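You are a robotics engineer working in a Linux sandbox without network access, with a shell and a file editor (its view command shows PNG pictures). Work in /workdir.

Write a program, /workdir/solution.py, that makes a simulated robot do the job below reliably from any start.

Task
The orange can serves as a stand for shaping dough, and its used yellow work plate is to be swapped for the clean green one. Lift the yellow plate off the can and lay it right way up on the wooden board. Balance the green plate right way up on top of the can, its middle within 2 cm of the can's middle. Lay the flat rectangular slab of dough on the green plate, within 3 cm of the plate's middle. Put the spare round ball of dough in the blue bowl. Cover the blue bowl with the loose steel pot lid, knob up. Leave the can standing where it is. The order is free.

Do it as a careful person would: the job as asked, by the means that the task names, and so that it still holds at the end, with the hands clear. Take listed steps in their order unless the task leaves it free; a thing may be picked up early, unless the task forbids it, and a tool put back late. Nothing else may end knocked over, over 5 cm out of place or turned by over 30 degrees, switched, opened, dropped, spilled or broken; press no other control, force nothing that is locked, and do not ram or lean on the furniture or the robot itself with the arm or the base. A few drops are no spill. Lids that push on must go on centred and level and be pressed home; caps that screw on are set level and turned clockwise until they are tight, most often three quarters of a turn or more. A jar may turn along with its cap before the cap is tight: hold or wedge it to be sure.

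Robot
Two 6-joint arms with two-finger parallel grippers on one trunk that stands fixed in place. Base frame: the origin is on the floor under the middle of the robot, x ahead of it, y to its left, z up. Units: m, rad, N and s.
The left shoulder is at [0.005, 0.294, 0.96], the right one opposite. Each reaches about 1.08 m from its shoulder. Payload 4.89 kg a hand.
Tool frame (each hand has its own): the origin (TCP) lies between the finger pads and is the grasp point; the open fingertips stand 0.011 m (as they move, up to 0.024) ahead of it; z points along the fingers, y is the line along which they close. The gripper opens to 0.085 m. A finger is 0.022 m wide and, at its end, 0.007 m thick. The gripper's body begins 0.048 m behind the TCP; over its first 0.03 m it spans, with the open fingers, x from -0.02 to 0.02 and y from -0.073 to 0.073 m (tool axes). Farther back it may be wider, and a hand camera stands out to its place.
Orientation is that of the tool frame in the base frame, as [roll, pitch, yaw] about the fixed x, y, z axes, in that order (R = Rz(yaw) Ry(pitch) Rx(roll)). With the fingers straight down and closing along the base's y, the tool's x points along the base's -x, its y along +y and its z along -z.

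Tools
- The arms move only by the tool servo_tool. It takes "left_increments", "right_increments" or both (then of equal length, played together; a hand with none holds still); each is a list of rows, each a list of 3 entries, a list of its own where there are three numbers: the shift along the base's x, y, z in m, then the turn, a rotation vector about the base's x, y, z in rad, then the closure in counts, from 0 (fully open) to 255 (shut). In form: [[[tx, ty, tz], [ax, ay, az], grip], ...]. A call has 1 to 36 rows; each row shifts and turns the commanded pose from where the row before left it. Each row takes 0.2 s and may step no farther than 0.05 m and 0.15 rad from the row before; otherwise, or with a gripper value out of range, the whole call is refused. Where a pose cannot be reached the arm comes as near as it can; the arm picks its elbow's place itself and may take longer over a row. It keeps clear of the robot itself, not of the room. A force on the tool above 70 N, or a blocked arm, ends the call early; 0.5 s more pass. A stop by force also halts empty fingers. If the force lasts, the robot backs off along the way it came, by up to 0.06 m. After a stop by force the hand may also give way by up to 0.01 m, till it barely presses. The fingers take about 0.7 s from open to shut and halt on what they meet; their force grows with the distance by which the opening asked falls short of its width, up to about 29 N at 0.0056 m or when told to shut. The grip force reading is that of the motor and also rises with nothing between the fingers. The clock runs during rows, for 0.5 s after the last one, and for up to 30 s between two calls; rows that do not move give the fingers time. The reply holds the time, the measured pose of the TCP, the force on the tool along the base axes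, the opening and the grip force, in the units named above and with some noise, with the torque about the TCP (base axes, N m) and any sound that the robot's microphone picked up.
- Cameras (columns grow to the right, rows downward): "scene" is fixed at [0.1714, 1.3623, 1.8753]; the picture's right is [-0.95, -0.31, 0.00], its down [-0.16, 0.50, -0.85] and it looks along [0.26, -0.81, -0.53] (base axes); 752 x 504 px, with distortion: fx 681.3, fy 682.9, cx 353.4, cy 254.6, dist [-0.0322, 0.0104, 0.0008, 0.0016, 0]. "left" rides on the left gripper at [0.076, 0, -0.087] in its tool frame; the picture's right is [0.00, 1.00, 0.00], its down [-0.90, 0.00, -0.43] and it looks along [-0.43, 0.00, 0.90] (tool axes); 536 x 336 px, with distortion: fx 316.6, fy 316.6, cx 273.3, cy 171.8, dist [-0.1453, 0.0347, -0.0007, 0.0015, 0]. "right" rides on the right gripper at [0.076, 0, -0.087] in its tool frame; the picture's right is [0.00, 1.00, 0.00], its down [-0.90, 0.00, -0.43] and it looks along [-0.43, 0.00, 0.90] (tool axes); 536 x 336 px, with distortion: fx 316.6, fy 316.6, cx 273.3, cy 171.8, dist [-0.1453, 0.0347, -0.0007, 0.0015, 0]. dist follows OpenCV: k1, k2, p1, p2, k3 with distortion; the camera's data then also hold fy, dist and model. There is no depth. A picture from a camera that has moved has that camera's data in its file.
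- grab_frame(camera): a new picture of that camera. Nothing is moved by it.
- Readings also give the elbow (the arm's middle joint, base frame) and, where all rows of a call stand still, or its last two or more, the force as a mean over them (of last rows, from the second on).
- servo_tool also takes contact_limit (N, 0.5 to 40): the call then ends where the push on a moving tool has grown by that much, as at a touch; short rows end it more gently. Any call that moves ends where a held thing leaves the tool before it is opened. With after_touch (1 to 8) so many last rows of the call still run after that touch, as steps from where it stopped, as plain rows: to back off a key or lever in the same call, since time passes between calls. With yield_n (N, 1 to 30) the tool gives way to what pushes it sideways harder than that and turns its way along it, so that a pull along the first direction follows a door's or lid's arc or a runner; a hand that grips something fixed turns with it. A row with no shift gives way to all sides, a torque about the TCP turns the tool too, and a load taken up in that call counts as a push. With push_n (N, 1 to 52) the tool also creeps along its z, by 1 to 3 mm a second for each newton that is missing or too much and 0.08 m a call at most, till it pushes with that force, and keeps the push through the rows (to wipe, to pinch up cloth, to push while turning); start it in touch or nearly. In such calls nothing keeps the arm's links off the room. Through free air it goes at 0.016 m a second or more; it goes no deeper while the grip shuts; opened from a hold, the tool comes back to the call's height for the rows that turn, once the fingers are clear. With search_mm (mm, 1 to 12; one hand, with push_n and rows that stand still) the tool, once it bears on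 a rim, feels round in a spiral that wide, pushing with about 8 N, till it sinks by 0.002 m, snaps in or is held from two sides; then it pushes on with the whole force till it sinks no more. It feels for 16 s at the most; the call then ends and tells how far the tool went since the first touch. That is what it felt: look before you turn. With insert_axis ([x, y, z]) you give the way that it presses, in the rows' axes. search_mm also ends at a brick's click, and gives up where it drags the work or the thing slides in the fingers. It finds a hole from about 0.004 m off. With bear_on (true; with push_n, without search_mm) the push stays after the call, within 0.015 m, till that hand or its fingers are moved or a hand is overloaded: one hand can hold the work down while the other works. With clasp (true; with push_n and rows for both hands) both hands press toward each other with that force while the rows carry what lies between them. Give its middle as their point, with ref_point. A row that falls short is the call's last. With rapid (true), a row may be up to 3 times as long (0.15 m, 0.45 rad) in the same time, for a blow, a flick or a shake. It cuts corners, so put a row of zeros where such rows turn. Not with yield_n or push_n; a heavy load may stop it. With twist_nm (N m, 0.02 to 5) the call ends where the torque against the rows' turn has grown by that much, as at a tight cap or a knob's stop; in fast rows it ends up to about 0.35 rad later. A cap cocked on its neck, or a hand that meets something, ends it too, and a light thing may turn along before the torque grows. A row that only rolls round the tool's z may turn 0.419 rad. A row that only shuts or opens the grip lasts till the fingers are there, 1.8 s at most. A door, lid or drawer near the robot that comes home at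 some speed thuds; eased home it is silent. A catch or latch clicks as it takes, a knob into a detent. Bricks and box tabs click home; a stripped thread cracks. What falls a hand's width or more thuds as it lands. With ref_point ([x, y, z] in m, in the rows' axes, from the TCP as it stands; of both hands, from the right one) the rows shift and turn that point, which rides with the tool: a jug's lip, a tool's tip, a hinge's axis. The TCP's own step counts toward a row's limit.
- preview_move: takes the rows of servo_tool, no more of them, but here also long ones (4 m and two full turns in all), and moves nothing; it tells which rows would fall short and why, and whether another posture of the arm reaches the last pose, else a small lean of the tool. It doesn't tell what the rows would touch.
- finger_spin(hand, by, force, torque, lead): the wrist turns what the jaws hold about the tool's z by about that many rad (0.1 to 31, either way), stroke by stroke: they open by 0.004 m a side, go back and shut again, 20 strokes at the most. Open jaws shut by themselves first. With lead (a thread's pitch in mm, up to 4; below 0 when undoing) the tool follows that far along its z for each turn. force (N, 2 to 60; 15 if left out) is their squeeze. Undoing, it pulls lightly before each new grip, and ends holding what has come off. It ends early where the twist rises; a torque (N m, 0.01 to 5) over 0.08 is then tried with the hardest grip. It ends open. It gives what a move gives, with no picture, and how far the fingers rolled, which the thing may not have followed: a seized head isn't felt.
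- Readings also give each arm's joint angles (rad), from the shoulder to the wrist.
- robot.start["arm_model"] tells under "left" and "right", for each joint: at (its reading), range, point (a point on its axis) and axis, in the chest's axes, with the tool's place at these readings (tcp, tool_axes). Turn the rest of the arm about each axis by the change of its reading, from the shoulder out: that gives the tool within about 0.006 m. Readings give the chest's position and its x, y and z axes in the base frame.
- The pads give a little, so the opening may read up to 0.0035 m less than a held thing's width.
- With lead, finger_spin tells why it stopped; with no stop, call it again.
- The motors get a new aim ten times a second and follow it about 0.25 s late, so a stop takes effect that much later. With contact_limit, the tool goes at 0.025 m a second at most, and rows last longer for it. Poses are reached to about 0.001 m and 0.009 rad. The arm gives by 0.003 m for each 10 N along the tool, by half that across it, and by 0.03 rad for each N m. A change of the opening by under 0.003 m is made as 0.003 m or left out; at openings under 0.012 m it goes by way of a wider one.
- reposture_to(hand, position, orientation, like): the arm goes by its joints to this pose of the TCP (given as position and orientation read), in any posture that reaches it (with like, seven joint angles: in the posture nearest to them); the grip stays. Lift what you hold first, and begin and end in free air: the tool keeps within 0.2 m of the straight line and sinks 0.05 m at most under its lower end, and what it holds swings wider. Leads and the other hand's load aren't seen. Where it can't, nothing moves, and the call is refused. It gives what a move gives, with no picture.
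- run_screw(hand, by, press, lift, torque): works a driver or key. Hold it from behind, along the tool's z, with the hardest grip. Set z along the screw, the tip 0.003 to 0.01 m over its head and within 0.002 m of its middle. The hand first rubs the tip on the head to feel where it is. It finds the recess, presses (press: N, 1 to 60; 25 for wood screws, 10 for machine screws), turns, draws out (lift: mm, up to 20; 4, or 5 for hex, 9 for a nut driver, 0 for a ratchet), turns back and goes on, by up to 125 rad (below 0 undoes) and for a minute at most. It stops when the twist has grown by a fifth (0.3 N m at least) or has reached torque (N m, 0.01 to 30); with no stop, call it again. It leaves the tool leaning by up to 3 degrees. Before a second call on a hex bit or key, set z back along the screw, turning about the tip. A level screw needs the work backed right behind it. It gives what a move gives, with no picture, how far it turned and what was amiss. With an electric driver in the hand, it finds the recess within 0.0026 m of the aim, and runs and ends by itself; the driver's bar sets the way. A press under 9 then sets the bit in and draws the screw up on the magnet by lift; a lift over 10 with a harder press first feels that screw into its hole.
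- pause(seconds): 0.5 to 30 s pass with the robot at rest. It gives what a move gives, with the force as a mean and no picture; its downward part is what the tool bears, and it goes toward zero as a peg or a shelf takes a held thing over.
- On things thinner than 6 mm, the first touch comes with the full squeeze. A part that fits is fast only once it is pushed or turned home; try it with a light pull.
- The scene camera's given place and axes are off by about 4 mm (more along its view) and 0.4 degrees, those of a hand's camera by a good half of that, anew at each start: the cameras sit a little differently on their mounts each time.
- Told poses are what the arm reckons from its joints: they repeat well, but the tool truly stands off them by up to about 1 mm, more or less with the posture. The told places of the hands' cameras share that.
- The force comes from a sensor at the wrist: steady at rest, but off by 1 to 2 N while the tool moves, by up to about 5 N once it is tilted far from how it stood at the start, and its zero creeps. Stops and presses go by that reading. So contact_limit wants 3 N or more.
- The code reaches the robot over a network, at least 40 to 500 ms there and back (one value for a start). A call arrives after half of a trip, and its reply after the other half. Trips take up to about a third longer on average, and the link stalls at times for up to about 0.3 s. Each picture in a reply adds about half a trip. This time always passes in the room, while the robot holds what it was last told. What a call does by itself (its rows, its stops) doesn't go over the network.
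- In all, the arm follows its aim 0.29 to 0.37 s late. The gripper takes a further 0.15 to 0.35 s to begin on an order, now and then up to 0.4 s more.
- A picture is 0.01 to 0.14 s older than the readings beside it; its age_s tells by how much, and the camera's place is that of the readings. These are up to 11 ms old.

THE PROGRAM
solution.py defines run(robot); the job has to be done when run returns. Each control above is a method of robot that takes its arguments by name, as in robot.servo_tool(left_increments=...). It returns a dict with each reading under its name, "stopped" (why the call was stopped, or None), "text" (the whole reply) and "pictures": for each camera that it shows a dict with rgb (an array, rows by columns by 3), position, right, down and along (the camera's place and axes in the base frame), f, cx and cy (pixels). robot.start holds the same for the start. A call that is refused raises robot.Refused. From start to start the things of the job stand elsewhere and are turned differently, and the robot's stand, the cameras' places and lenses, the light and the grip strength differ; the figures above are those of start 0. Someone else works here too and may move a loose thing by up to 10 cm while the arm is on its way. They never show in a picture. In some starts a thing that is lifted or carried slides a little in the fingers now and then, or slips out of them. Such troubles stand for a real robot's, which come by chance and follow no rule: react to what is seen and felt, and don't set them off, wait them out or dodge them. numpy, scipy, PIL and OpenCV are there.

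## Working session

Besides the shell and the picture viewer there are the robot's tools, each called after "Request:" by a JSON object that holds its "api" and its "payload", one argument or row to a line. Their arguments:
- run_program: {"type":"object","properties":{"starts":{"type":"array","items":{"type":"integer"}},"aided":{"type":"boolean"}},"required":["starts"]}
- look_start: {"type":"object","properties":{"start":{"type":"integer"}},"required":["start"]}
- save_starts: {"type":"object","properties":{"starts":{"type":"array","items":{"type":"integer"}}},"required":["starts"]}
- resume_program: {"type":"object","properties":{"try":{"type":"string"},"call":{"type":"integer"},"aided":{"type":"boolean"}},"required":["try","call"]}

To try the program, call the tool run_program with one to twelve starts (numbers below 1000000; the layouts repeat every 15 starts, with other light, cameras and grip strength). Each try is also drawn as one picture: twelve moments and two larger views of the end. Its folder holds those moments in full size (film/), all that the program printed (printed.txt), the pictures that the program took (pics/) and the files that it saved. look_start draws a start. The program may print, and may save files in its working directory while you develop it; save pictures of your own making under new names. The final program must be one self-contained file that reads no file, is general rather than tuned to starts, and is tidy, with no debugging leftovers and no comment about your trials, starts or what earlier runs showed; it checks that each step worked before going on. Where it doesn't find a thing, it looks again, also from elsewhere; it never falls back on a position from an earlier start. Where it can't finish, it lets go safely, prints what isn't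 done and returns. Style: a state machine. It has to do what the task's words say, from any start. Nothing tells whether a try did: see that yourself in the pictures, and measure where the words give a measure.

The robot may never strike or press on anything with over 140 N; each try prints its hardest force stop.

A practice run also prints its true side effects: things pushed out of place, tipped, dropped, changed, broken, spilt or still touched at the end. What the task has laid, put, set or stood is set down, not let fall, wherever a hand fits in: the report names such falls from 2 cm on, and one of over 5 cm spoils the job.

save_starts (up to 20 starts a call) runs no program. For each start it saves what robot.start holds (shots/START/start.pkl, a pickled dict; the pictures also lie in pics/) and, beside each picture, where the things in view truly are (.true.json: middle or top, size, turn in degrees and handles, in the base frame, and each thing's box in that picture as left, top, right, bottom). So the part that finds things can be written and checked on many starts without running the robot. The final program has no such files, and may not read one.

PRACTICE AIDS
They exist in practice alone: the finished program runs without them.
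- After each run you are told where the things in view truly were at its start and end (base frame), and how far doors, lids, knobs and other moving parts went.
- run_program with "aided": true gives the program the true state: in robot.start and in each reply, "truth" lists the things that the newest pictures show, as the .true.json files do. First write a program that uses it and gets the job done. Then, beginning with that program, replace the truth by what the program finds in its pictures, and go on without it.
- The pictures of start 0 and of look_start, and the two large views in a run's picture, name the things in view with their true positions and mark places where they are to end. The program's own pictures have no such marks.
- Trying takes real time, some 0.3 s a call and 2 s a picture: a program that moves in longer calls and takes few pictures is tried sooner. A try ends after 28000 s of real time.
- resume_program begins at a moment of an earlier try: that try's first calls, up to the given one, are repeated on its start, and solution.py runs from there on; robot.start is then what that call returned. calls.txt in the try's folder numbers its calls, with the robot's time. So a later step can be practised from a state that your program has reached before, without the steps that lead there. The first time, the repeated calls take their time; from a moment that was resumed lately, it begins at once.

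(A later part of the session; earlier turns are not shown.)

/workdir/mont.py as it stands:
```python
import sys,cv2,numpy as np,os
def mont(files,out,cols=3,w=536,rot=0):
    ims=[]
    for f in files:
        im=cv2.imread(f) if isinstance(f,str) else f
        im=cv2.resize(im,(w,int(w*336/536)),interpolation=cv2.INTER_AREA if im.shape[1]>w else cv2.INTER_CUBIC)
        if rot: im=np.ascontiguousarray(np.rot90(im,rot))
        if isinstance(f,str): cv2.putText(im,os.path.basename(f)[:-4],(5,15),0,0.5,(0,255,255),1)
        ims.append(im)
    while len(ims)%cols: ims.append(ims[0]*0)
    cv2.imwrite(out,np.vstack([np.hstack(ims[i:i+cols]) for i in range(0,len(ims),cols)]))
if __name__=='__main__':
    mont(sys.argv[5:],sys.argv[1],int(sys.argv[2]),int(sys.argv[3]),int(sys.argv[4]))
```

```bash
cd /workdir && cat dev/b_kin.py
```

```text
# ---------------------------------------------------------------- arms and clearance

def fingertip(width):
    """How far the fingertips stand ahead of the TCP at an opening."""
    return np.sqrt(0.0575 ** 2 - (width / 2 - 0.0055) ** 2) - 0.0331


def hand_spheres(width):
    """Spheres (x, y, z, r) that cover the fingers and then the rest of the hand."""
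    half, tip = width / 2, fingertip(width)
    swing = np.arccos((half - 0.0055) / 0.0575) - np.radians(50)
    knuckle = np.array([0.0306 + 0.0317 * np.cos(swing - 0.12), -0.083 + 0.0317 * np.sin(swing - 0.12)])
    joint = np.array([half + 0.0257, tip - 0.0505])
    pads = [(x, s * (half + 0.0035), tip - back, 0.0035) for s in (1, -1)
            for x in (-0.008, 0.0, 0.008) for back in (0.003, 0.012, 0.022)]
    links = [(half + 0.009, tip - 0.035, 0.007), (half + 0.014, tip - 0.045, 0.009),
             (*joint, 0.008), (*(joint + knuckle) / 2, 0.008), (*knuckle, 0.010)]
    body = [(x, s * y, z, r) for s in (1, -1) for x in (-0.011, 0.011) for y, z, r in links]
    body += [(0, y, -0.068, 0.021) for y in (-0.022, 0, 0.022)]
    body += [(0, 0, z, 0.042) for z in (-0.11, -0.14, -0.17, -0.205, -0.242, -0.27)]
    body += [(-0.043, y, z, 0.019) for y in (-0.012, 0.012) for z in (-0.09, -0.11)]
    body += [(0.083, y, -0.102, 0.022) for y in (-0.012, 0.012)] + [(0.055, 0, -0.115, 0.012)]
    return np.array(pads), np.array(body)


UPPER_ARM = 5    # spheres on the upper arm


class Arm:
    """Closed-form kinematics of one arm in its elbow-up posture, for batches of poses."""

    def __init__(self, hand, model, chest):
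        point, axis = np.array(model["point"]), np.array(model["axis"])
        self.hand = hand
        self.side = 1 if hand == "left" else -1
        self.base = point[0] + chest
        self.limits = np.delete(np.array(model["range"]), 2, axis=0)
        across = unit(axis[1])

        def in_plane(v):
            return float(np.linalg.norm(v - (v @ across) * across))

        self.upper = in_plane(point[3] - point[1])
        self.fore = in_plane(point[4] - point[3])
        self.offset = abs((point[5] - point[0]) @ across)
        self.wrist = float((point[6] - point[5]) @ unit(axis[5]) * self.side)
        self.tool = float((model["tcp"] - point[5]) @ np.array(model["tool_axes"][2]))

    def joints(self, p, R):
        """Joint angles for TCP poses, and how much reach (m) each has to spare."""
        x, z = R[..., 0], R[..., 2]
        d = p - self.tool * z - self.base
        span = np.maximum(np.hypot(d[..., 0], d[..., 1]), self.offset + 1e-6)
        azimuth = np.arctan2(d[..., 1], d[..., 0]) + self.side * np.arcsin(self.offset / span)
        out, across = heading(azimuth), heading(azimuth + np.pi / 2)
        pitch = np.arctan2(-z[..., 2], dot(z, out))
        link = np.sin(pitch)[..., None] * out + np.cos(pitch)[..., None] * UP
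        d = d - self.wrist * link
        ahead, high = dot(d, out), d[..., 2]
        reach = np.hypot(ahead, high)
        elbow = np.arccos(np.clip((reach ** 2 - self.upper ** 2 - self.fore ** 2)
                                  / (2 * self.upper * self.fore), -1, 1))
        shoulder = np.arctan2(ahead, high) - np.arctan2(self.fore * np.sin(elbow),
                                                        self.upper + self.fore * np.cos(elbow))
        q = np.stack([-self.side * azimuth, shoulder, elbow, shoulder + elbow - pitch + np.pi / 2,
                      np.arccos(np.clip(-self.side * dot(z, across), -1, 1)),
                      np.arctan2(self.side * dot(z, np.cross(link, x)), -dot(link, x))], -1)
        return q, self.upper + self.fore - reach

    def chain(self, q):
        """Elbow and wrist in the arm's plane, the wrist's link, and the plane's inward normal."""
        azimuth = -self.side * q[..., 0]
        out = heading(azimuth)

        def leaning(angle):
            return np.sin(angle)[..., None] * out + np.cos(angle)[..., None] * UP

        elbow = self.base + self.upper * leaning(q[..., 1])
        wrist = elbow + self.fore * leaning(q[..., 1] + q[..., 2])
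        link = leaning(q[..., 1] + q[..., 2] - q[..., 3] + np.pi / 2)
        return elbow, wrist, link, -self.side * heading(azimuth + np.pi / 2)

    def pose(self, q):
        _, wrist, link, inward = self.chain(q)
        bend, roll = q[..., 4:5], q[..., 5:6]
        z = np.sin(bend) * self.side * np.cross(link, inward) + np.cos(bend) * inward
        x = -np.cos(roll) * link + self.side * np.sin(roll) * np.cross(z, link)
        p = wrist + self.offset * inward + self.wrist * link + self.tool * z
        return p, np.stack([x, np.cross(z, x), z], -1)

    def hull(self, p, R, width, fingers=False):
        """Spheres (x, y, z, r) that cover the whole arm and hand at one pose, with or without the pads."""
        centres, radii = self.spheres(self.joints(p, R)[0])
        pads, hand = hand_spheres(width)
        if fingers:
            hand = np.vstack([hand, pads + [0, 0, 0, 0.002]])
        return np.vstack([np.column_stack([centres, radii]), np.column_stack([p + hand[:, :3] @ R.T, hand[:, 3]])])

    def spheres(self, q):
        """Centres and radii of spheres on the upper arm, elbow, forearm and wrist."""
        elbow, wrist, link, inward = self.chain(q)
        bend = wrist + self.offset * inward
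        parts = [(self.base + t * (elbow - self.base) + 0.138 * inward, 0.062) for t in np.linspace(0, 1, UPPER_ARM)]
        parts += [(elbow + t * inward, 0.06) for t in (0.02, 0.08)]
        parts += [(elbow + t * (wrist - elbow) + 0.007 * inward, 0.042) for t in np.linspace(0.12, 1, 10)]
        parts += [(wrist + t * inward, 0.043) for t in (-0.015, 0.05, 0.09)]
        parts += [(bend + t * link, 0.043) for t in (-0.02, 0.015, 0.055)]
        return np.stack([c for c, _ in parts], -2), np.array([r for _, r in parts])

    def ease(self, q, spare):
        """Above zero where a posture is clear of stretch, joint limits and a straight wrist."""
        to_limit = np.minimum(q - self.limits[:, 0], self.limits[:, 1] - q).min(-1) - 0.07
        return np.minimum.reduce([3 * (spare - 0.005), 0.3 * to_limit, 0.2 * (np.sin(q[..., 4]) - 0.35)])


def box_distance(points, low, high):
    sides = [np.maximum(a - points[..., k], points[..., k] - b) for k, (a, b) in enumerate(zip(low, high))]
    return np.sqrt(sum(np.maximum(side, 0) ** 2 for side in sides)) + np.minimum(reduce(np.maximum, sides), 0)


def line_distance(points, corners):
    """Distance from points to a polyline."""
    squared = np.inf
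    for a, b in zip(corners, corners[1:]):
        offset, span = points - np.asarray(a), np.subtract(b, a)
        offset -= np.clip(offset @ span / (span @ span), 0, 1)[..., None] * span
        squared = np.minimum(squared, dot(offset, offset))
    return np.sqrt(squared)


def sphere_distance(points, centres, radii):
    squared = (dot(points, points)[..., None] - 2 * points @ np.swapaxes(centres, -1, -2)
               + dot(centres, centres)[..., None, :])
    return (np.sqrt(np.maximum(squared, 0)) - radii).min(-1)


PROFILES = {  # polylines (radius, height) of turned shapes, and half their wall
    "plate": ([(0, 0.003), (PLATE_FOOT_R, 0.003), (PLATE_R - 0.002, PLATE_H - 0.002)], 0.0025),
    "bowl": ([(0, 0.003), (BOWL_FOOT_R, 0.003), (0.05, 0.014), (0.059, 0.031), (BOWL_R - 0.002, BOWL_H - 0.003)], 0.003),
    "lid": ([(LID_R - 0.002, 0.002), (0, 0.021), (0, 0.04), (KNOB_R - 0.004, 0.04)], 0.004),
}


def thing_distance(thing, points):
    local = (points - thing.p) @ thing.R
    if thing.name in ("board", "slab"):
        size = BOARD if thing.name == "board" else SLAB
        return box_distance(local, size * [-0.5, -0.5, 0], size * [0.5, 0.5, 1])
    section = np.stack([np.hypot(local[..., 0], local[..., 1]), local[..., 2]], -1)
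    if thing.name == "can":
        return box_distance(section, (-CAN_R, 0), (CAN_R, CAN_H))
    if thing.name == "ball":
        core = BALL_R - BALL_H / 2
        return box_distance(section, (-core, BALL_H / 2), (core, BALL_H / 2)) - BALL_H / 2
    line, wall = PROFILES["plate" if thing.name in PLATES else thing.name]
    return line_distance(section, line) - wall


def thing_spheres(name):
    """Spheres that cover a carried thing, in its own frame."""
    def ring(radius, height, r, n):
        return [(*(radius * heading(a)[:2]), height, r) for a in np.arange(n) * 2 * np.pi / n]

    if name in PLATES:
        return np.array(ring(PLATE_R - 0.004, PLATE_H - 0.004, 0.004, 28) + ring(0.064, 0.012, 0.004, 16)
                        + ring(PLATE_FOOT_R - 0.004, 0.004, 0.004, 10))
    if name == "lid":
        return np.array(ring(LID_R - 0.004, 0.004, 0.004, 28) + ring(0.05, 0.012, 0.004, 12))
    if name == "slab":
        return np.array([(x, y, 0.009, 0.009) for x in np.linspace(-0.032, 0.032, 5) for y in (-0.017, 0.017)])
    return np.array(ring(BALL_R - BALL_H / 2, BALL_H / 2, BALL_H / 2, 4))


# Fixed furniture and clutter as boxes (low, high), measured from the corner in which the
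# counter's front edge meets the side wall.
FAR = 3.0
COUNTER = ((0, -FAR, -FAR), (FAR, FAR, 0))
FITTINGS = (
    ((-0.045, -FAR, -FAR), (0.01, FAR, -0.05)),     # cupboard handles
    ((-0.005, -FAR, -FAR), (FAR, 0, FAR)),          # side wall and oven tower
    ((0.02, -FAR, -FAR), (FAR, 0.022, UPSTAND_H)),
    ((-0.085, -FAR, -0.1), (0, -0.03, 0.33)),       # oven handle and what hangs on it
    ((0.095, -FAR, 0.24), (0.44, 0.05, 0.55)),      # strainers
    ((0.485, 0.10, 0.19), (FAR, 0.80, 0.42)),       # utensils at the back
    ((0.58, -FAR, -FAR), (FAR, FAR, FAR)),          # back wall
    ((0.10, 0.79, -FAR), (FAR, FAR, 0.012)),        # hob
    ((0.10, 0.825, -FAR), (FAR, FAR, 0.05)),        # pan supports
    ((0.33, 0.80, -FAR), (FAR, FAR, 0.32)),         # kettles
    ((0.10, -FAR, 0.66), (FAR, FAR, FAR)),          # wall cupboards and hood
)
CLUTTER = (  # a radius and the line that it is swept along
    (0.085, (0.507, 0.416, 0.04), (0.507, 0.416, 0.06)),        # jar
    (0.056, (0.507, 0.416, 0.06), (0.507, 0.416, 0.14)),
    (0.056, (0.493, 0.250, 0.0), (0.493, 0.250, 0.13)),         # pot of wooden spoons
    (0.030, (0.45, 0.24, 0.16), (0.388, 0.232, 0.272)),
    (0.010, (0.486, 0.422, 0.328), (0.416, 0.374, 0.338), (0.43, 0.336, 0.272), (0.48, 0.29, 0.17)),
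    (0.062, (0.478, 0.665, 0.0), (0.478, 0.665, 0.115)),        # caddy and its spatulas
    (0.006, (0.44, 0.601, 0.231), (0.416, 0.571, 0.286), (0.353, 0.561, 0.257), (0.377, 0.582, 0.197),
     (0.417, 0.608, 0.193), (0.47, 0.655, 0.13)),
    (0.010, (0.44, 0.665, 0.15), (0.369, 0.677, 0.252), (0.359, 0.739, 0.237), (0.44, 0.70, 0.15)),
)
TRUNK = (((-0.3, -0.7, 0), (0.19, 0.7, 0.80)), ((-0.3, -0.1, 0), (0.03, 0.1, 1.8)))


class Space:
    """What one arm has to keep clear of: the room, the things and the other arm."""

    def __init__(self, arm, room, things, other):
        self.arm, self.room, self.things, self.other = arm, room, list(things), other

    def without(self, *names):
        return Space(self.arm, self.room, [t for t in self.things if t.name not in names], self.other)

    def distance(self, points, exempt=0, touch=()):
        """Distance from points (..., n, 3) to the nearest fitting or thing.

        The first `exempt` points ignore what is named in `touch`, which may include "counter".
        """
        local = points - self.room.corner
        fixed = [box_distance(local, low, high) for low, high in FITTINGS]
        fixed += [line_distance(local, line) - radius for radius, *line in CLUTTER]
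        named = {thing.name: thing_distance(thing, points) for thing in self.things}
        named["counter"] = box_distance(local, *COUNTER)
        for name in named.keys() & set(touch):
            named[name][..., :exempt] = FAR
        return np.minimum.reduce(fixed + list(named.values()))

    def robot_distance(self, points):
        d = np.minimum(*(box_distance(points, low, high) for low, high in TRUNK))
        return np.minimum(d, sphere_distance(points, self.other[:, :3], self.other[:, 3]) - 0.02)

    def clearance(self, p, R, width, load=None, touch=()):
        """The least gap (m) at each pose; below zero where it collides or is out of reach.

        `load` holds spheres of a carried thing in the tool frame. The finger pads and the
        load may touch what is named in `touch`.
        """
        q, spare = self.arm.joints(p, R)
        gap = self.arm.ease(q, spare)
        live = gap > 0
        p, R, q = p[live], R[live], q[live]
        pads, body = hand_spheres(width)
        if load is not None:
            pads = np.vstack([pads, load])
        hand = np.vstack([pads, body])
        links, link_radii = self.arm.spheres(q)
        points = np.concatenate([p[:, None] + hand[:, :3] @ R.transpose(0, 2, 1), links[:, ::-1]], 1)
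        radii = np.concatenate([hand[:, 3], link_radii[::-1] + 0.008])
        moving, outer = slice(0, -UPPER_ARM - 2, 2), slice(0, len(hand), 2)
        gaps = [self.distance(points, len(pads), touch) - radii,
                self.robot_distance(points[:, moving]) - radii[moving],
                sphere_distance(points[:, outer], links[:, :3], link_radii[:3]) - radii[outer] - 0.018]
        gap[live] = np.minimum.reduce([gap[live]] + [g.min(-1) for g in gaps])
        return gap
```

```bash
cd /workdir && sed -n 1,330p dev/d_eyes.py
```

```text
# ---------------------------------------------------------------- pictures

COLOURS = {  # ranges of hue (degrees) and saturation once the picture's greys are neutral
    "yellow": (62, 105, 0.12, 1), "green": (115, 160, 0.06, 1), "can": (15, 42, 0.17, 1),
    "bowl": (-150, -95, 0.055, 1), "board": (40, 64, 0.10, 0.23), "slab": (48, 115, 0.028, 0.11),
}


def smooth_patches(shade):
    """A map of the wide patches without fine detail, such as the steel lid before the speckled stone."""
    detail = np.abs(cv2.GaussianBlur(shade, (0, 0), 1.2) - cv2.GaussianBlur(shade, (0, 0), 2.4))
    detail = cv2.GaussianBlur(detail, (0, 0), 1.5)
    smooth = (detail < 0.005 + np.percentile(detail, 12)).astype(np.float32)
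    narrow, wide = (cv2.getStructuringElement(cv2.MORPH_ELLIPSE, (size, size)) for size in (9, 17))
    return cv2.dilate(cv2.erode(smooth, narrow), wide)


def colour_maps(rgb):
    """For each thing a map of the pixels that have its colour, and maps of greyness, darkness and texture."""
    rgb = cv2.GaussianBlur(np.asarray(rgb, np.float32), (0, 0), 0.7) + 2
    sample = np.log(rgb[::4, ::4].reshape(-1, 3))
    sample, grey = sample[(sample.min(1) > np.log(55)) & (sample.max(1) < np.log(245))], np.full(3, np.log(140))
    for tolerance in (0.3, 0.12):
        neutral = sample[np.ptp(sample - grey, axis=1) < tolerance]
        if len(neutral) > 100:
            grey = np.median(neutral - neutral.mean(1, keepdims=True), axis=0) + np.median(neutral)
    red, green, blue = cv2.split(rgb / np.exp(grey).astype(np.float32))
    total = red + green + blue
    hue = np.degrees(np.arctan2(green - blue, red - green))
    saturation = np.hypot(green - blue, red - green) / (total + 0.1)
    masks = {name: (hue > h0) & (hue < h1) & (saturation > s0) & (saturation < s1)
             for name, (h0, h1, s0, s1) in COLOURS.items()}
    masks["green"] &= total > 0.5
    masks["ball"] = masks["slab"] = masks["slab"] & (total > 0.9)
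    masks["lid"] = (total < 1.7) & (saturation < 0.1)
    masks["grey"] = (total > 1.2) & (saturation < 0.04)
    maps = {name: mask.astype(np.float32) for name, mask in masks.items()}
    for name in PLATES:
        maps[name] = cv2.morphologyEx(maps[name], cv2.MORPH_CLOSE, np.ones((5, 5)))
    shade = -np.log(total / 3)
    rough = cv2.morphologyEx(shade, cv2.MORPH_GRADIENT, np.ones((3, 3)))
    return dict(maps, shade=shade, rough=rough, disc=smooth_patches(shade))


class Picture:
    """One picture with its camera and the parts of the robot that may stand in front of it."""

    def __init__(self, camera, shot, mount, robot_spheres):
        self.camera, self.shot, self.maps = camera, shot, colour_maps(shot["rgb"])
        self.place(mount)
        self.robot = robot_spheres[np.linalg.norm(robot_spheres[:, :3] - self.eye, axis=1) > robot_spheres[:, 3] + 0.01]

    def place(self, mount):
        """Corrects the camera's told pose by the shift and turn of its mount, in its own axes."""
        told = np.array([self.shot[axis] for axis in ("right", "down", "along")])
        self.eye = self.shot["position"] + mount[:3] @ told
        self.axes = told @ turn(mount[3:] @ told).T

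    def grain(self, points):
        """The size of a pixel at points in the room."""
        return np.linalg.norm(points - self.eye, axis=-1) / self.shot["f"]

    def pixels(self, points):
        local = (points - self.eye) @ self.axes.T
        x, y = (np.clip(local[..., k] / np.maximum(local[..., 2], 1e-6), -2, 2) for k in (0, 1))
        k1, k2, p1, p2, _ = self.shot["dist"]
        r2 = np.minimum(x * x + y * y, 1.8)
        radial = 1 + r2 * (k1 + k2 * r2)
        column = self.shot["f"] * (x * radial + 2 * p1 * x * y + p2 * (r2 + 2 * x * x)) + self.shot["cx"]
        row = self.shot["fy"] * (y * radial + 2 * p2 * x * y + p1 * (r2 + 2 * y * y)) + self.shot["cy"]
        return column, row

    def read(self, name, points):
        """One of the maps at points in the room; NaN outside the picture."""
        return map_coordinates(self.maps[name], self.pixels(points)[::-1], order=1, cval=np.nan)

    def shows(self, points, things=()):
        """Which points are in the picture and hidden neither by the robot nor by one of the things."""
        far = np.linalg.norm(self.eye - points, axis=-1)
        sight = (self.eye - points) / far[..., None]
        shown = np.isfinite(self.read("shade", points)) & (far > 0.06)
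        offset = self.robot[:, None, :3] - points[shown]
        ahead = dot(offset, sight[shown])
        along = np.clip(ahead, 0, far[shown])
        shown[shown] = (dot(offset, offset) - 2 * along * ahead + along ** 2 > self.robot[:, 3:] ** 2).all(0)
        steps = np.concatenate([np.arange(0.002, 0.012, 0.002), np.arange(0.012, 0.36, 0.006)])[:, None]
        for thing in things:
            near = shown & (np.linalg.norm(np.cross(thing.p - points, sight), axis=-1) < 0.17)
            if near.any():
                rays = points[near] + np.minimum(steps, far[near])[..., None] * sight[near]
                shown[near] = (thing_distance(thing, rays) > np.minimum(0.3 * steps - 0.0025, 0.004)).all(0)
        return shown


def lattice(x, y, z):
    return np.stack(np.broadcast_arrays(x, y, z), -1)


def measure_room(pictures):
    """Finds the line where the counter ends above the orange cupboards, and its seam with the side wall."""
    x = np.arange(0.25, 0.75, 0.002)
    lines = lattice(x[:, None], np.linspace(-0.25, 0.5, 40), COUNTER_TOP - 0.026)
    score = np.zeros(len(x))
    for picture in pictures:
        up = unit(np.cross(lines - picture.eye, [0, 1, 0])) * picture.grain(lines)[..., None]
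        step = sum(picture.read("can", lines - k * up) * (1 - picture.read("can", lines + k * up))
                   * picture.read("grey", lines + 3 * k * up) for k in (1, 2, 4))
        score += np.where(picture.shows(lines), np.nan_to_num(step), 0).mean(1)
    front = x[np.argmax(score)]

    picture = min(pictures, key=lambda candidate: candidate.eye[1])
    y = np.arange(-0.75, -0.15, 0.002)
    lines = lattice(front + np.arange(0.04, 0.4, 0.005), y[:, None], COUNTER_TOP + UPSTAND_H)
    shade = np.where(picture.shows(lines), picture.read("shade", lines), np.nan)
    rough = np.abs(np.diff(shade, axis=1, append=np.nan))
    seam = sum(np.clip(shade - np.roll(shade, k, 0), low, high) for k, low, high in ((7, 0, 0.4), (3, 0, 0.2), (-4, -0.1, 0.1)))
    smooth_wall = np.exp(-sum(np.roll(rough, k, 0) for k in (7, 11, 15)) / 0.06)
    speckled_stone = np.minimum(sum(np.roll(rough, -k, 0) for k in (3, 6)) / 0.05, 1)
    return Room(float(front), float(y[np.argmax(np.nan_to_num(seam * smooth_wall * speckled_stone).mean(1))]))


# ---------------------------------------------------------------- outlines

def rings(*profile):
    return np.vstack([radius * heading(np.arange(48) * np.pi / 24) + height * UP for radius, height in profile])


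def rounded_box(size, radius):
    ball = unit([v for v in product((-1, 0, 1), repeat=3) if any(v)])
    corners = np.array(list(product((-1, 1), repeat=3))) * (size / 2 - radius) + size[2] / 2 * UP
    return (corners[:, None] + radius * ball).reshape(-1, 3)


SHAPES = {  # points whose hull has the outline of each thing's coloured part; of the lid, that is its knob
    **dict.fromkeys(PLATES, rings((PLATE_FOOT_R + 0.001, 0), (PLATE_R, PLATE_H - 0.004), (PLATE_R - 0.001, PLATE_H - 0.0015))),
    "can": rings((CAN_R - 0.0005, 0.004), (CAN_R - 0.0005, CAN_H - 0.003)),
    "bowl": rings((0.031, 0), (0.052, 0.015), (0.061, 0.032), (BOWL_R + 0.001, BOWL_H - 0.004), (BOWL_R, BOWL_H - 0.001)),
    "board": rounded_box(BOARD, 0.003),
    "lid": rings((KNOB_R - 0.001, LID_H - KNOB_H - 0.0005), (KNOB_R - 0.0025, LID_H - 0.001)),
    "ball": rings((0.018, 0), (0.0255, 0.006), (BALL_R, 0.015), (0.026, 0.025), (0.018, 0.033), (0.008, BALL_H)),
    "slab": rounded_box(SLAB, 0.005),
}
PARTS = dict(SHAPES, disc=rings((LID_R, 0.002)))
OFF_COLOUR = {"can": ((0.05, 0.088), (0.106, 1)), "bowl": ((-1, 0.008),)}    # heights without a clean edge
OUTLINE_POINTS = 60


def outline(thing, eye, part):
    """Evenly spaced points on the outline of a thing's part as seen from a place, and their outward normals."""
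    rays = thing.p + PARTS[part] @ thing.R.T - eye
    ahead = unit(rays.mean(0))
    flat = rays @ righting(ahead).T
    flat = flat[:, :2] / np.maximum(flat[:, 2:], 0.005)
    ring = cv2.convexHull(flat.astype(np.float32), returnPoints=False).ravel()
    ring = np.append(ring, ring[0])
    gone = np.concatenate([[0], np.cumsum(np.linalg.norm(np.diff(flat[ring], axis=0), axis=1))])
    index = np.interp((np.arange(OUTLINE_POINTS) + 0.5) / OUTLINE_POINTS * gone[-1], gone, np.arange(len(ring)))
    a, b = rays[ring[index.astype(int)]], rays[ring[index.astype(int) + 1]]
    normals = unit(np.cross(a, b))
    return eye + a + (index % 1)[:, None] * (b - a), -np.sign(normals @ ahead)[:, None] * normals


def find_edges(picture, part, points, normals, span):
    """How far out along each normal a part's colour, or the knob's darkness, ends; NaN where it does not."""
    step = np.maximum(span / 8, 0.7 * picture.grain(points))
    samples = points + (np.arange(-11.5, 12)[:, None] * step)[..., None] * normals
    profile = 2.2 * picture.read("shade", samples) if part == "lid" else picture.read(part, samples)
    windows = np.lib.stride_tricks.sliding_window_view(profile, 8, axis=0)
    contrast = np.nan_to_num(windows[..., :4].mean(-1) - windows[..., 4:].mean(-1))
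    best = np.argmax(contrast - 0.02 * np.abs(np.arange(-8, 9))[:, None], axis=0), np.arange(len(points))
    drops = np.maximum(-np.diff(windows[best], axis=-1), 1e-6)
    return np.where(contrast[best] > 0.55, (best[0] - 8 + drops @ np.arange(-3, 4) / drops.sum(-1)) * step, np.nan)


def leverage(points, normals, origin):
    """How far each point moves along its normal for a small shift and turn about an origin."""
    return np.hstack([normals, np.cross(points - origin, normals)])


def freedom(shift, swing, pivot=0 * UP):
    """Covariance of a pose that may shift (m) and turn (rad) by so much about a point beside it."""
    spread = np.eye(6)
    spread[:3, 3:] = np.cross(np.eye(3), pivot)
    spread *= np.concatenate([np.broadcast_to(shift, 3), np.broadcast_to(swing, 3)])
    return spread @ spread.T


LYING = freedom((0.03, 0.03, 0.0007), (0.01, 0.01, 0.5))
ADRIFT = freedom((0.03, 0.03, 0.02), (0.3, 0.3, 0.5))
JITTER = freedom((0.0007, 0.0007, 0.0), (0.0, 0.0, 0.01))


@dataclass
class Sighting:
    """Where a thing's edges lie in one picture, measured from its outline at the pose that fits them."""
    picture: Picture
    thing: Thing
    points: np.ndarray
    normals: np.ndarray
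    out: np.ndarray
    in_view: float      # the share of the outline that nothing hides
    roughness: float    # how far the true shape may depart from the model

    @property
    def matched(self):
        return len(self.out) / OUTLINE_POINTS

    @property
    def confirms(self):
        return self.matched > max(0.55 * self.in_view, 0.2)

    @property
    def refutes(self):
        return self.in_view > 0.45 and self.matched < 0.35 * self.in_view

    def noise(self):
        """Covariance of the edges' errors: their own, and a shift and a swelling of the whole outline."""
        grain = self.picture.grain(self.thing.p)
        shared = np.column_stack([self.normals, np.ones(len(self.out))]) * (self.roughness + 0.6 * grain)
        return shared @ shared.T + np.eye(len(self.out)) * (2 * self.roughness + 1.5 * grain) ** 2


def sight(picture, guess, others, leeway, part=None):
    """Draws a thing's outline onto its edges in one picture, starting from a guess."""
    thing, grain, part = guess, picture.grain(guess.p), part or guess.name
    roughness = {"ball": 0.0015, "disc": 0.001}.get(part, 0.0005)
    leeway = leeway + freedom(0.0015 + grain, 0.01)
    tolerance = 0.00075 + 1.5 * roughness + 1.2 * grain
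    slopes = leverage(*outline(guess, picture.eye, part), guess.p)
    widest = min(2 * np.sqrt(dot(slopes @ leeway, slopes).max()), 0.02)
    for span in (*np.geomspace(widest, 0.003, 2 + int(widest / 0.005)), 0.003):
        points, normals = outline(thing, picture.eye, part)
        shown, heights = picture.shows(points, others), (points - thing.p) @ thing.R[:, 2]
        for low, high in OFF_COLOUR.get(thing.name, ()):
            shown &= (heights < low) | (heights > high)
        out = np.where(shown, find_edges(picture, part, points, normals, span), np.nan)
        found = np.abs(out) < tolerance
        seen = Sighting(picture, thing, points[found], normals[found], out[found], shown.mean(), roughness)
        found = np.isfinite(out)
        if found.sum() < 6:
            break
        slopes, out, change = leverage(points[found], normals[found], thing.p), out[found], np.zeros(6)
        for _ in range(4):
            weighted = leeway @ slopes.T / (2 * tolerance ** 2 * (1 + ((slopes @ change - out) / (0.5 * tolerance + span - 0.003)) ** 2))
            change = np.linalg.solve(weighted @ slopes + np.eye(6), weighted @ out - thing.minus(guess))
        thing = thing.plus(change)
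    return seen


def evidence(sightings):
    """How strongly sightings speak for a pose: found outline counts for it, missing outline against it."""
    return sum(s.matched - 1.2 * (s.in_view - s.matched) for s in sightings)


# ---------------------------------------------------------------- keeping track

SEATS = {  # support: (how far from its middle it bears a thing, the height at which it does)
    "board": (0.12, dict.fromkeys((*PLATES, *DOUGH, "lid"), BOARD[2])),
    "can": (CAN_R, dict.fromkeys((*PLATES, *DOUGH), CAN_H)),
    "bowl": (0.04, {**dict.fromkeys(PLATES, 0.053), **dict.fromkeys(DOUGH, 0.006), "lid": BOWL_H + 0.001}),
    **dict.fromkeys(PLATES, (0.06, dict.fromkeys(DOUGH, 0.009))),
}
LEAST_EVIDENCE = 0.18
SLIPS = np.array([(0, 0, 0), (0.2, 0, 0), (-0.2, 0, 0), *((0, angle, 0) for angle in (0.3, -0.3, 0.6, -0.6, 0.9, -0.9))])
MOUNTS = {"left": freedom(0.002, 0.0035), "right": freedom(0.002, 0.0035), "scene": freedom(0.005, 0.007)}
SLOTS = {key: slice(6 * k, 6 * k + 6) for k, key in enumerate((*MOUNTS, *SHAPES))}


def seat(support, name):
    """The place for the middle of a thing's underside in the middle of a support."""
    return support.at(SEATS[support.name][1][name])


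def levelled(thing, height):
    return Thing(thing.name, np.array([*thing.p[:2], height]), righting(thing.R[:, 2]) @ thing.R)


def sunk(thing):
    """How far a pose would put a thing into the counter."""
    return max(COUNTER_TOP - (thing.p + SHAPES[thing.name] @ thing.R.T)[:, 2].min(), 0)


def surfaced(thing, eye):
    """A thing drawn out of the counter along the line of sight."""
    return replace(thing, p=thing.p + (eye - thing.p) * sunk(thing) / (eye - thing.p)[2])


class Eyes:
    """A Kalman filter over the poses of the things and the errors of the cameras' mounts."""

    def __init__(self, rig):
        self.rig = rig
        self.things = {}        # last known poses
        self.doubted = set()    # things that have since been missed there
        self.seen = set()       # things that the newest look has confirmed
        self.carried = {}       # things that move with a hand, in its tool frame; the held one first
        self.carrier = None
        self.unseen = {}        # for each missing thing, the places that no picture has shown since
        self.mounts = {camera: np.zeros(6) for camera in MOUNTS}
        self.covariance = block_diag(*MOUNTS.values(), *[LYING] * len(SHAPES))
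        self.pictures = self.develop(rig.reading["pictures"])
        self.room = measure_room(self.pictures)

    def knows(self, name):
        return name in self.things and name not in self.doubted

    def others(self, name):
        return [thing for thing in self.things.values() if thing.name != name and (self.knows(thing.name) or thing.name in self.carried)]

    def develop(self, shots):
        robot = np.vstack([self.rig.hull(hand, fingers=True) for hand in HANDS]) * [1, 1, 1, 1.2]
        return [Picture(camera, shot, self.mounts[camera], robot) for camera, shot in shots.items()]

    def look(self, *cameras):
        self.pictures = self.develop({camera: self.rig.picture(camera) for camera in cameras})
        self.update()

    def expect(self, thing, leeway):
        """Forgets what was known of a thing, and expects it near a pose."""
        slot = SLOTS[thing.name]
        self.things[thing.name] = thing
        self.covariance[slot] = self.covariance[:, slot] = 0
        self.covariance[slot, slot] = leeway

    def settled(self, thing):
        """A thing laid level on whatever lies under it."""
        heights = [seat(other, thing.name)[2] for other in self.others(thing.name) if self.bears(other, thing.name, thing.p)]
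        height = max((z for z in heights if z < thing.p[2] + 0.015), default=COUNTER_TOP)
```

```bash
cd /workdir && sed -n 330,560p dev/d_eyes.py; cat t1.py st.py | head -90
```

```text
        height = max((z for z in heights if z < thing.p[2] + 0.015), default=COUNTER_TOP)
        return levelled(thing, height)

    @staticmethod
    def bears(support, name, points):
        reach, heights = SEATS.get(support.name, (0, {}))
        return (name in heights) & (np.linalg.norm((points - support.p)[..., :2], axis=-1) < reach)

    def surprise(self, seen):
        """The slopes, misses and covariance of sightings of one thing against what is believed."""
        thing, slopes, misses = self.things[seen[0].thing.name], [], []
        for s in seen:
            rows, own = np.zeros((len(s.out), len(self.covariance))), leverage(s.points, s.normals, s.thing.p)
            rows[:, SLOTS[thing.name]] = own
            rows[:, SLOTS[s.picture.camera]] = -leverage(s.points, s.normals, s.picture.eye) @ block_diag(*[s.picture.axes.T] * 2)
            slopes.append(rows)
            misses.append(s.out - own @ thing.minus(s.thing))
        slopes = np.vstack(slopes)
        return slopes, np.concatenate(misses), slopes @ self.covariance @ slopes.T + block_diag(*(s.noise() for s in seen))

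    def is_surprising(self, sighting):
        _, misses, spread = self.surprise([sighting])
        return np.mean(misses ** 2 / np.diag(spread)) > 2.5

    def absorb(self, seen):
        slopes, misses, spread = self.surprise(seen)
        gain = np.linalg.solve(spread, slopes @ self.covariance).T
        change = gain @ misses
        self.covariance -= gain @ spread @ gain.T
        for camera in MOUNTS:
            self.mounts[camera] += change[SLOTS[camera]]
        for name, thing in self.things.items():
            self.things[name] = thing.plus(change[SLOTS[name]])
        for picture in self.pictures:
            picture.place(self.mounts[picture.camera])
        self.doubted.discard(seen[0].thing.name)
        self.seen.add(seen[0].thing.name)

    def sightings(self, guess, leeway):
        others = [thing for thing in self.things.values() if thing.name != guess.name]
        return [sight(picture, guess, others, leeway) for picture in self.pictures]

    def track(self, name):
        """Follows a thing from where it was last. Returns the evidence that a search has to beat, or None."""
        slot = SLOTS[name]
        self.covariance[slot, slot] += JITTER
        seen = self.sightings(self.things[name], self.covariance[slot, slot])
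        lead = max(seen, key=lambda s: s.in_view ** 2 / s.picture.grain(s.thing.p))
        if lead.confirms and lead.matched > 0.45 and self.is_surprising(lead):
            self.expect(self.things[name], self.covariance[slot, slot] + 0.1 * LYING)
        good = [s for s in seen if s.confirms and not self.is_surprising(s)]
        if good and not lead.refutes:
            self.absorb(good)
        elif lead.refutes and lead.picture.camera != "scene":
            self.doubted.add(name)
        if lead.in_view > 0.4 and lead.matched < 0.65 * lead.in_view:
            return max(evidence(seen), 0) + 2 * LEAST_EVIDENCE
        return None

    def track_carried(self, name):
        """Finds how a thing lies in the hand, where it may have slid, swung or drooped."""
        p, R = self.rig.pose(self.carrier)
        finds = []
        for slip in SLIPS:
            guess = absolute(swung(self.carried[name], slip), p, R)
            leeway = freedom(0.004, 0.12, p + R @ PINCH - guess.p)
            seen = self.sightings(guess, leeway)
            if name == "lid":
                seen += [sight(s.picture, guess, [], leeway, "disc") for s in seen if s.picture.camera == self.carrier]
            finds.append((evidence(seen) - 0.2 * np.linalg.norm(slip), guess, leeway, seen))
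            if sum(s.matched for s in seen) > 0.8 * sum(s.in_view for s in seen) - 0.05:
                break
        score, guess, leeway, seen = max(finds, key=lambda find: find[0])
        good = [replace(s, roughness=0.003) if name in DOUGH and s.picture.camera == self.carrier else s for s in seen if s.confirms]
        if good and score > 0:
            self.expect(guess, leeway)
            self.absorb(good)
            self.carried[name] = relative(self.things[name], p, R)
        elif any(s.refutes for s in seen):
            self.doubted.add(name)

    def places(self, name, spacing=0.012):
        """Points on the counter and on the other things at which a thing could lie."""
        counter = (self.room.corner + lattice(np.arange(0.02, 0.5, spacing)[:, None], np.arange(0.04, 0.86, spacing), 0)).reshape(-1, 3)
        found = [counter]
        for support, (_, heights) in SEATS.items():
            if name in heights and self.knows(support):
                above = counter[self.bears(self.things[support], name, counter)]
                found.append(lattice(above[:, 0], above[:, 1], seat(self.things[support], name)[2]))
            elif name in heights and name in PLATES:
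                found.append(counter + heights[name] * UP)
        return np.vstack(found)

    def is_vacant(self, name, places, height=None):
        """Whether no other thing is where this one would be, at half its height or at the given one."""
        points = places + (height or SHAPES[name][:, 2].max() / 2) * UP
        return reduce(np.minimum, (thing_distance(other, points) for other in self.others(name)), np.ones(places.shape[:-1])) > 0.002

    def guesses(self, name, count=5):
        """Poses at which the pictures show much of a thing's colour, and little of it around."""
        middle = (SHAPES[name][:, 2].min() + SHAPES[name][:, 2].max()) / 2 * UP
        rim = outline(Thing(name, 0 * UP, np.eye(3)), 10 * UP, name)[0][::5]
        body = np.vstack([middle + 0.75 * (rim - middle), middle + 0.35 * (rim[::2] - middle)])
        halo = rim + 0.014 * unit(rim * [1, 1, 0])
        places = self.places(name)
        places = places[sum(np.nan_to_num(picture.read(name, places[:, None] + body[::2])).sum(1) for picture in self.pictures) > 1]
        places = places[self.is_vacant(name, places) & self.is_vacant(name, places, 0.003)]
        turns = turn(np.radians(np.arange(0, 180, 20 if name in ("board", "slab") else 180))[:, None] * UP)
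        score = np.zeros((len(places), len(turns)))
        for picture, (points, weight) in product(self.pictures, ((body, 1.0), (halo, -0.7))):
            score += weight * np.nan_to_num(picture.read(name, places[:, None, None] + points @ turns.transpose(0, 2, 1))).mean(-1)
        found = []
        while len(found) < count and score.max(initial=0) > 0.15:
            i, k = np.unravel_index(np.argmax(score), score.shape)
            score[np.linalg.norm(places - places[i], axis=1) < 0.015] = 0
            found.append(Thing(name, places[i], turns[k]))
        return found

    def is_plausible(self, thing, seen):
        """Rules out poses inside other things, dough that is only a glow, and a knob without a lid."""
        if sunk(thing) > (0.025 if thing.name in PLATES else 0.005) or not self.is_vacant(thing.name, thing.p):
            return False
        if thing.name in DOUGH:
            inside, outside = (seen.picture.read("shade", seen.points + k * seen.normals) for k in (-0.007, 0.007))
            return np.mean(inside < outside - 0.1) > 0.5
        if thing.name == "lid":
            disc = thing.p + rings((0.045, 0.013), (0.07, 0.008)) @ thing.R.T
            smooth = seen.picture.read("rough", disc[seen.picture.shows(disc, self.others("lid"))]) < 0.05
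            return smooth.sum() > max(0.55 * len(smooth), 20)
        return True

    def search(self, name, bar):
        """Seeks a thing all over the newest pictures, lying level or anyhow, with evidence that beats the bar."""
        guesses = self.guesses(name) + ([self.things[name]] if name in self.things else [])
        guesses += [Thing(name, lattice(*rider.p[:2], COUNTER_TOP), np.eye(3)) for rider in self.others(name)
                    if name in ("can", "bowl") and rider.name in (*PLATES, "lid") and rider.p[2] > COUNTER_TOP + 0.04]
        best = None
        for (leeway, handicap), guess in product(((LYING, 0.0), (ADRIFT, 0.3)), guesses):
            lead = max(self.sightings(guess, leeway), key=lambda s: evidence([s]))
            thing = lead.thing if handicap else levelled(lead.thing, guess.p[2])
            if lead.matched < max(0.7 * lead.in_view, 0.2) or not self.is_plausible(thing, lead):
                continue
            thing = surfaced(thing, lead.picture.eye)
            seen = self.sightings(thing, leeway if handicap else 0.01 * LYING)
            good = [s for s in seen if s.confirms]
            score = evidence(seen) - handicap * len(good)
            if good and score > bar:
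                best, bar = (thing, leeway, good), score
        if best:
            log('    found', name, best[0].p.round(3), 'adrift' if best[1] is ADRIFT else '', round(bar, 2), [(s.picture.camera[0], round(s.matched, 2), round(float(s.in_view), 2)) for s in best[2]])  # DEV
            self.expect(*best[:2])
            self.absorb(best[2])

    def is_mistaken(self, name, rival):
        """Whether the shape of the other piece of dough fits this one clearly better."""
        thing, others = self.things[name], [other for other in self.others(name) if other.name != rival]
        own = max(self.sightings(thing, JITTER), key=lambda s: s.in_view / s.picture.grain(thing.p))
        guesses = (Thing(rival, thing.p, turn(k * np.pi / 4 * UP)) for k in range(4))
        return (0.7 < own.in_view > own.matched + 0.1
                and any(evidence([sight(own.picture, guess, others, LYING)]) > evidence([own]) + 0.15 for guess in guesses))

    def upholds_something(self, support):
        """Whether a thing is seen high up on a support, which therefore must still be there."""
        return any(name in self.seen and name not in self.carried and height > 0.04
                   and np.linalg.norm(self.things[name].p - support.at(height)) < 0.012
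                   for name, height in SEATS.get(support.name, (0, {}))[1].items())

    def update(self):
        self.seen = set()
        for name, hold in self.carried.items():
            self.expect(absolute(hold, *self.rig.pose(self.carrier)), ADRIFT)
        for name in self.carried:
            self.track_carried(name)
        loose = [name for name in SHAPES if name not in self.carried]
        bars = {name: self.track(name) for name in loose if name in self.things}
        for name in loose:
            if bars.get(name) or not self.knows(name):
                self.search(name, bars.get(name) or LEAST_EVIDENCE)
        for name, rival in (DOUGH, DOUGH[::-1]):
            if name in self.seen and not self.carried.keys() & set(DOUGH) and self.is_mistaken(name, rival):
                log('    mistaken', name)  # DEV
                self.things.pop(name), self.things.pop(rival, None)
                self.seen -= set(DOUGH)
                self.doubted -= set(DOUGH)
                self.search(rival, LEAST_EVIDENCE)
                self.search(name, LEAST_EVIDENCE)
        self.doubted -= {name for name in self.doubted if self.upholds_something(self.things[name])}
        self.unseen = {name: self.still_unseen(name) for name in loose if not self.knows(name)}

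    def still_unseen(self, name):
        places = self.unseen[name] if name in self.unseen else self.places(name, 0.02)
        places = places[self.is_vacant(name, places) & (places[:, 0] < self.room.front + 0.42)]
        for picture in self.pictures:
            if picture.camera != "scene":
                places = places[~picture.shows(places + 0.01 * UP, self.others(name)) | (picture.grain(places) > 0.002)]
        return places

    def hiding_place(self, name):
        """The middle of the largest patch not yet seen, the more likely the nearer to where the thing was."""
        places = self.unseen.get(name, ())
        if len(places) == 0:
            places = self.places(name, 0.04)
        apart = np.linalg.norm(places[:, None] - places, axis=-1)
        last = self.things[name].p if name in self.things else self.room.corner + [0.2, 0.35, 0]
        best = np.argmax((apart < 0.045).sum(1) * np.exp(-np.linalg.norm(places - last, axis=1) / 0.1))
        self.unseen[name] = places[apart[best] > 0.03]
        return places[best]

    def take_up(self, hand, held, riders):
        """Notes that a thing, and what lies on it, moves with a hand from now on."""
        base = self.things[held.name]
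        self.carrier = hand
        self.carried = {held.name: held}
        for name in riders:
            self.carried[name] = absolute(relative(self.things[name], base.p, base.R), held.p, held.R)

    def let_go(self):
        """Expects the carried things to rest below where they were last, until a picture shows them."""
        carried, self.carried = self.carried, {}
        for name, hold in carried.items():
            self.expect(self.settled(absolute(hold, *self.rig.pose(self.carrier))), 0.04 * LYING + freedom(0.001, 0.01))
            self.doubted.discard(name)
        self.doubted.update(carried)
from st import *
def mkjob(e):
    j=S.Job.__new__(S.Job); j.rig=e.rig; j.eyes=e; j.things=e.things; j.failed={n:[] for n in S.STEPS}; return j
if __name__=='__main__':
    e,d=restore('015_start1',26); e.update(); j=mkjob(e); T=e.things
    on=S.Thing('green',S.seat(T['can'],'green'),np.eye(3)); away=S.Thing('green',np.array([0.5,0.5,0.9]),np.eye(3))
    for tag,g in (('bowl',T['green']),('can',on),('away',away)):
        th=dict(T,green=g)
        for h in S.HANDS:
            o=S.grasps(T['slab']); sp=j.space(h,th,True); sc=S.rate_grasps(sp,T['slab'],o,'counter'); i=np.argmax(sc)
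            gap=np.array([sp.clearance(o.p[o.width==w],o.R[o.width==w],w,touch=('slab','counter')).max() for w in np.unique(o.width)])
            print(tag,h,round(sc[i],4),o.R[i][:,2].round(2),o.width[i],gap.round(4))
"""restore Eyes from a dev shot and redo the look.  python3 st.py out run:n:name[:cams] ..."""
import sys,pickle,numpy as np,cv2
from data import *
from mont import mont
S=module(['a_head','b_kin','c_plan','d_eyes','e_rig','f_task']); S.log=print
H={'yellow':S.PLATE_H,'green':S.PLATE_H,'can':S.CAN_H,'bowl':S.BOWL_H,'lid':S.LID_H,'board':S.BOARD[2],'slab':S.SLAB[2],'ball':S.BALL_H}
START=pickle.load(open('/workdir/shots/0/start.pkl','rb'))
class Robot:
    Refused=RuntimeError
    def __init__(s,st): s.start=st
def group(run,n):
    """the shots of the look that ends with shot n"""
    G=[load(f'/workdir/runs/{run}/shot_{n:03d}.pkl')]
    while n>1:
        n-=1; d=load(f'/workdir/runs/{run}/shot_{n:03d}.pkl')
        if d['reading']['time']!=G[0]['reading']['time'] or d['cam'] in [g['cam'] for g in G] or not np.array_equal(d['state']['cov'],G[0]['state']['cov']): break
        G.insert(0,d)
    return G
def restore(run,n):
    G=group(run,n); d=G[-1]; st=d['state']
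    rig=S.Rig(Robot(dict(START,**d['reading']))); e=S.Eyes.__new__(S.Eyes); e.rig=rig
    e.things={k:S.Thing(k,*v) for k,v in st['things'].items()}; e.carried={k:S.Thing(k,*v) for k,v in st['carried'].items()}
    e.doubted=set(st['doubted']); e.carrier=st['carrier']; e.mounts={k:v.copy() for k,v in st['mounts'].items()}; e.covariance=st['cov'].copy(); e.room=S.Room(*st['room']); e.seen=set(); e.unseen={}
    e.pictures=e.develop({g['cam']:g['pic'] for g in G})
    return e,d
def true(d,name):
    t=d['truth'][name]; return S.Thing(name,np.array(t['centre'])-H[name]/2*S.UP,S.turn(np.radians(t['yaw'])*S.UP))
def draw(pic,e,name,scale=1.25):
    im=np.ascontiguousarray(pic.shot['rgb'][...,::-1]); m=pic.maps[name]>0.5
    if name!='lid': im[m&~cv2.erode(m.astype('u1'),np.ones((3,3))).astype(bool)]=(255,0,255)
    im=cv2.resize(im,None,fx=scale,fy=scale)
    for t in e.things.values():
        P,n=S.outline(t,pic.eye,t.name); sh=pic.shows(P,e.others(t.name)); out=S.find_edges(pic,t.name,P,n,0.003)
        if t.name!=name: P,sh,out=P[::3],sh[::3],out[::3]
        for u,v,s,o in zip(*pic.pixels(P),sh,out):
            cv2.circle(im,(int((u+.5)*scale),int((v+.5)*scale)),1+(t.name==name),((0,255,0) if np.isfinite(o) else (0,0,255)) if s else (255,128,0),-1)
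    return im
if __name__=='__main__':
    ims=[]
    for a in sys.argv[2:]:
        run,n,name,cams=(a.split(':')+['lrs'])[:4]; e,d=restore(run,int(n)); e.update(); t=e.things.get(name)
        if t: print(a,'err',((t.at(H[name]/2)-d['truth'][name]['centre'])*1e3).round(1),'tilt %.0f'%np.degrees(t.tilt),d['truth'][name]['tilt'],'seen',name in e.seen,'doubted',e.doubted,[(s.picture.camera[0],round(s.matched,2),round(float(s.in_view),2)) for s in e.sightings(t,S.JITTER)])
        for pic in e.pictures:
            if pic.camera[0] in cams:
                im=draw(pic,e,name); cv2.putText(im,a[4:],(5,15),0,0.6,(0,255,255),2); ims.append(im)
    mont(ims,sys.argv[1],2,670)
```

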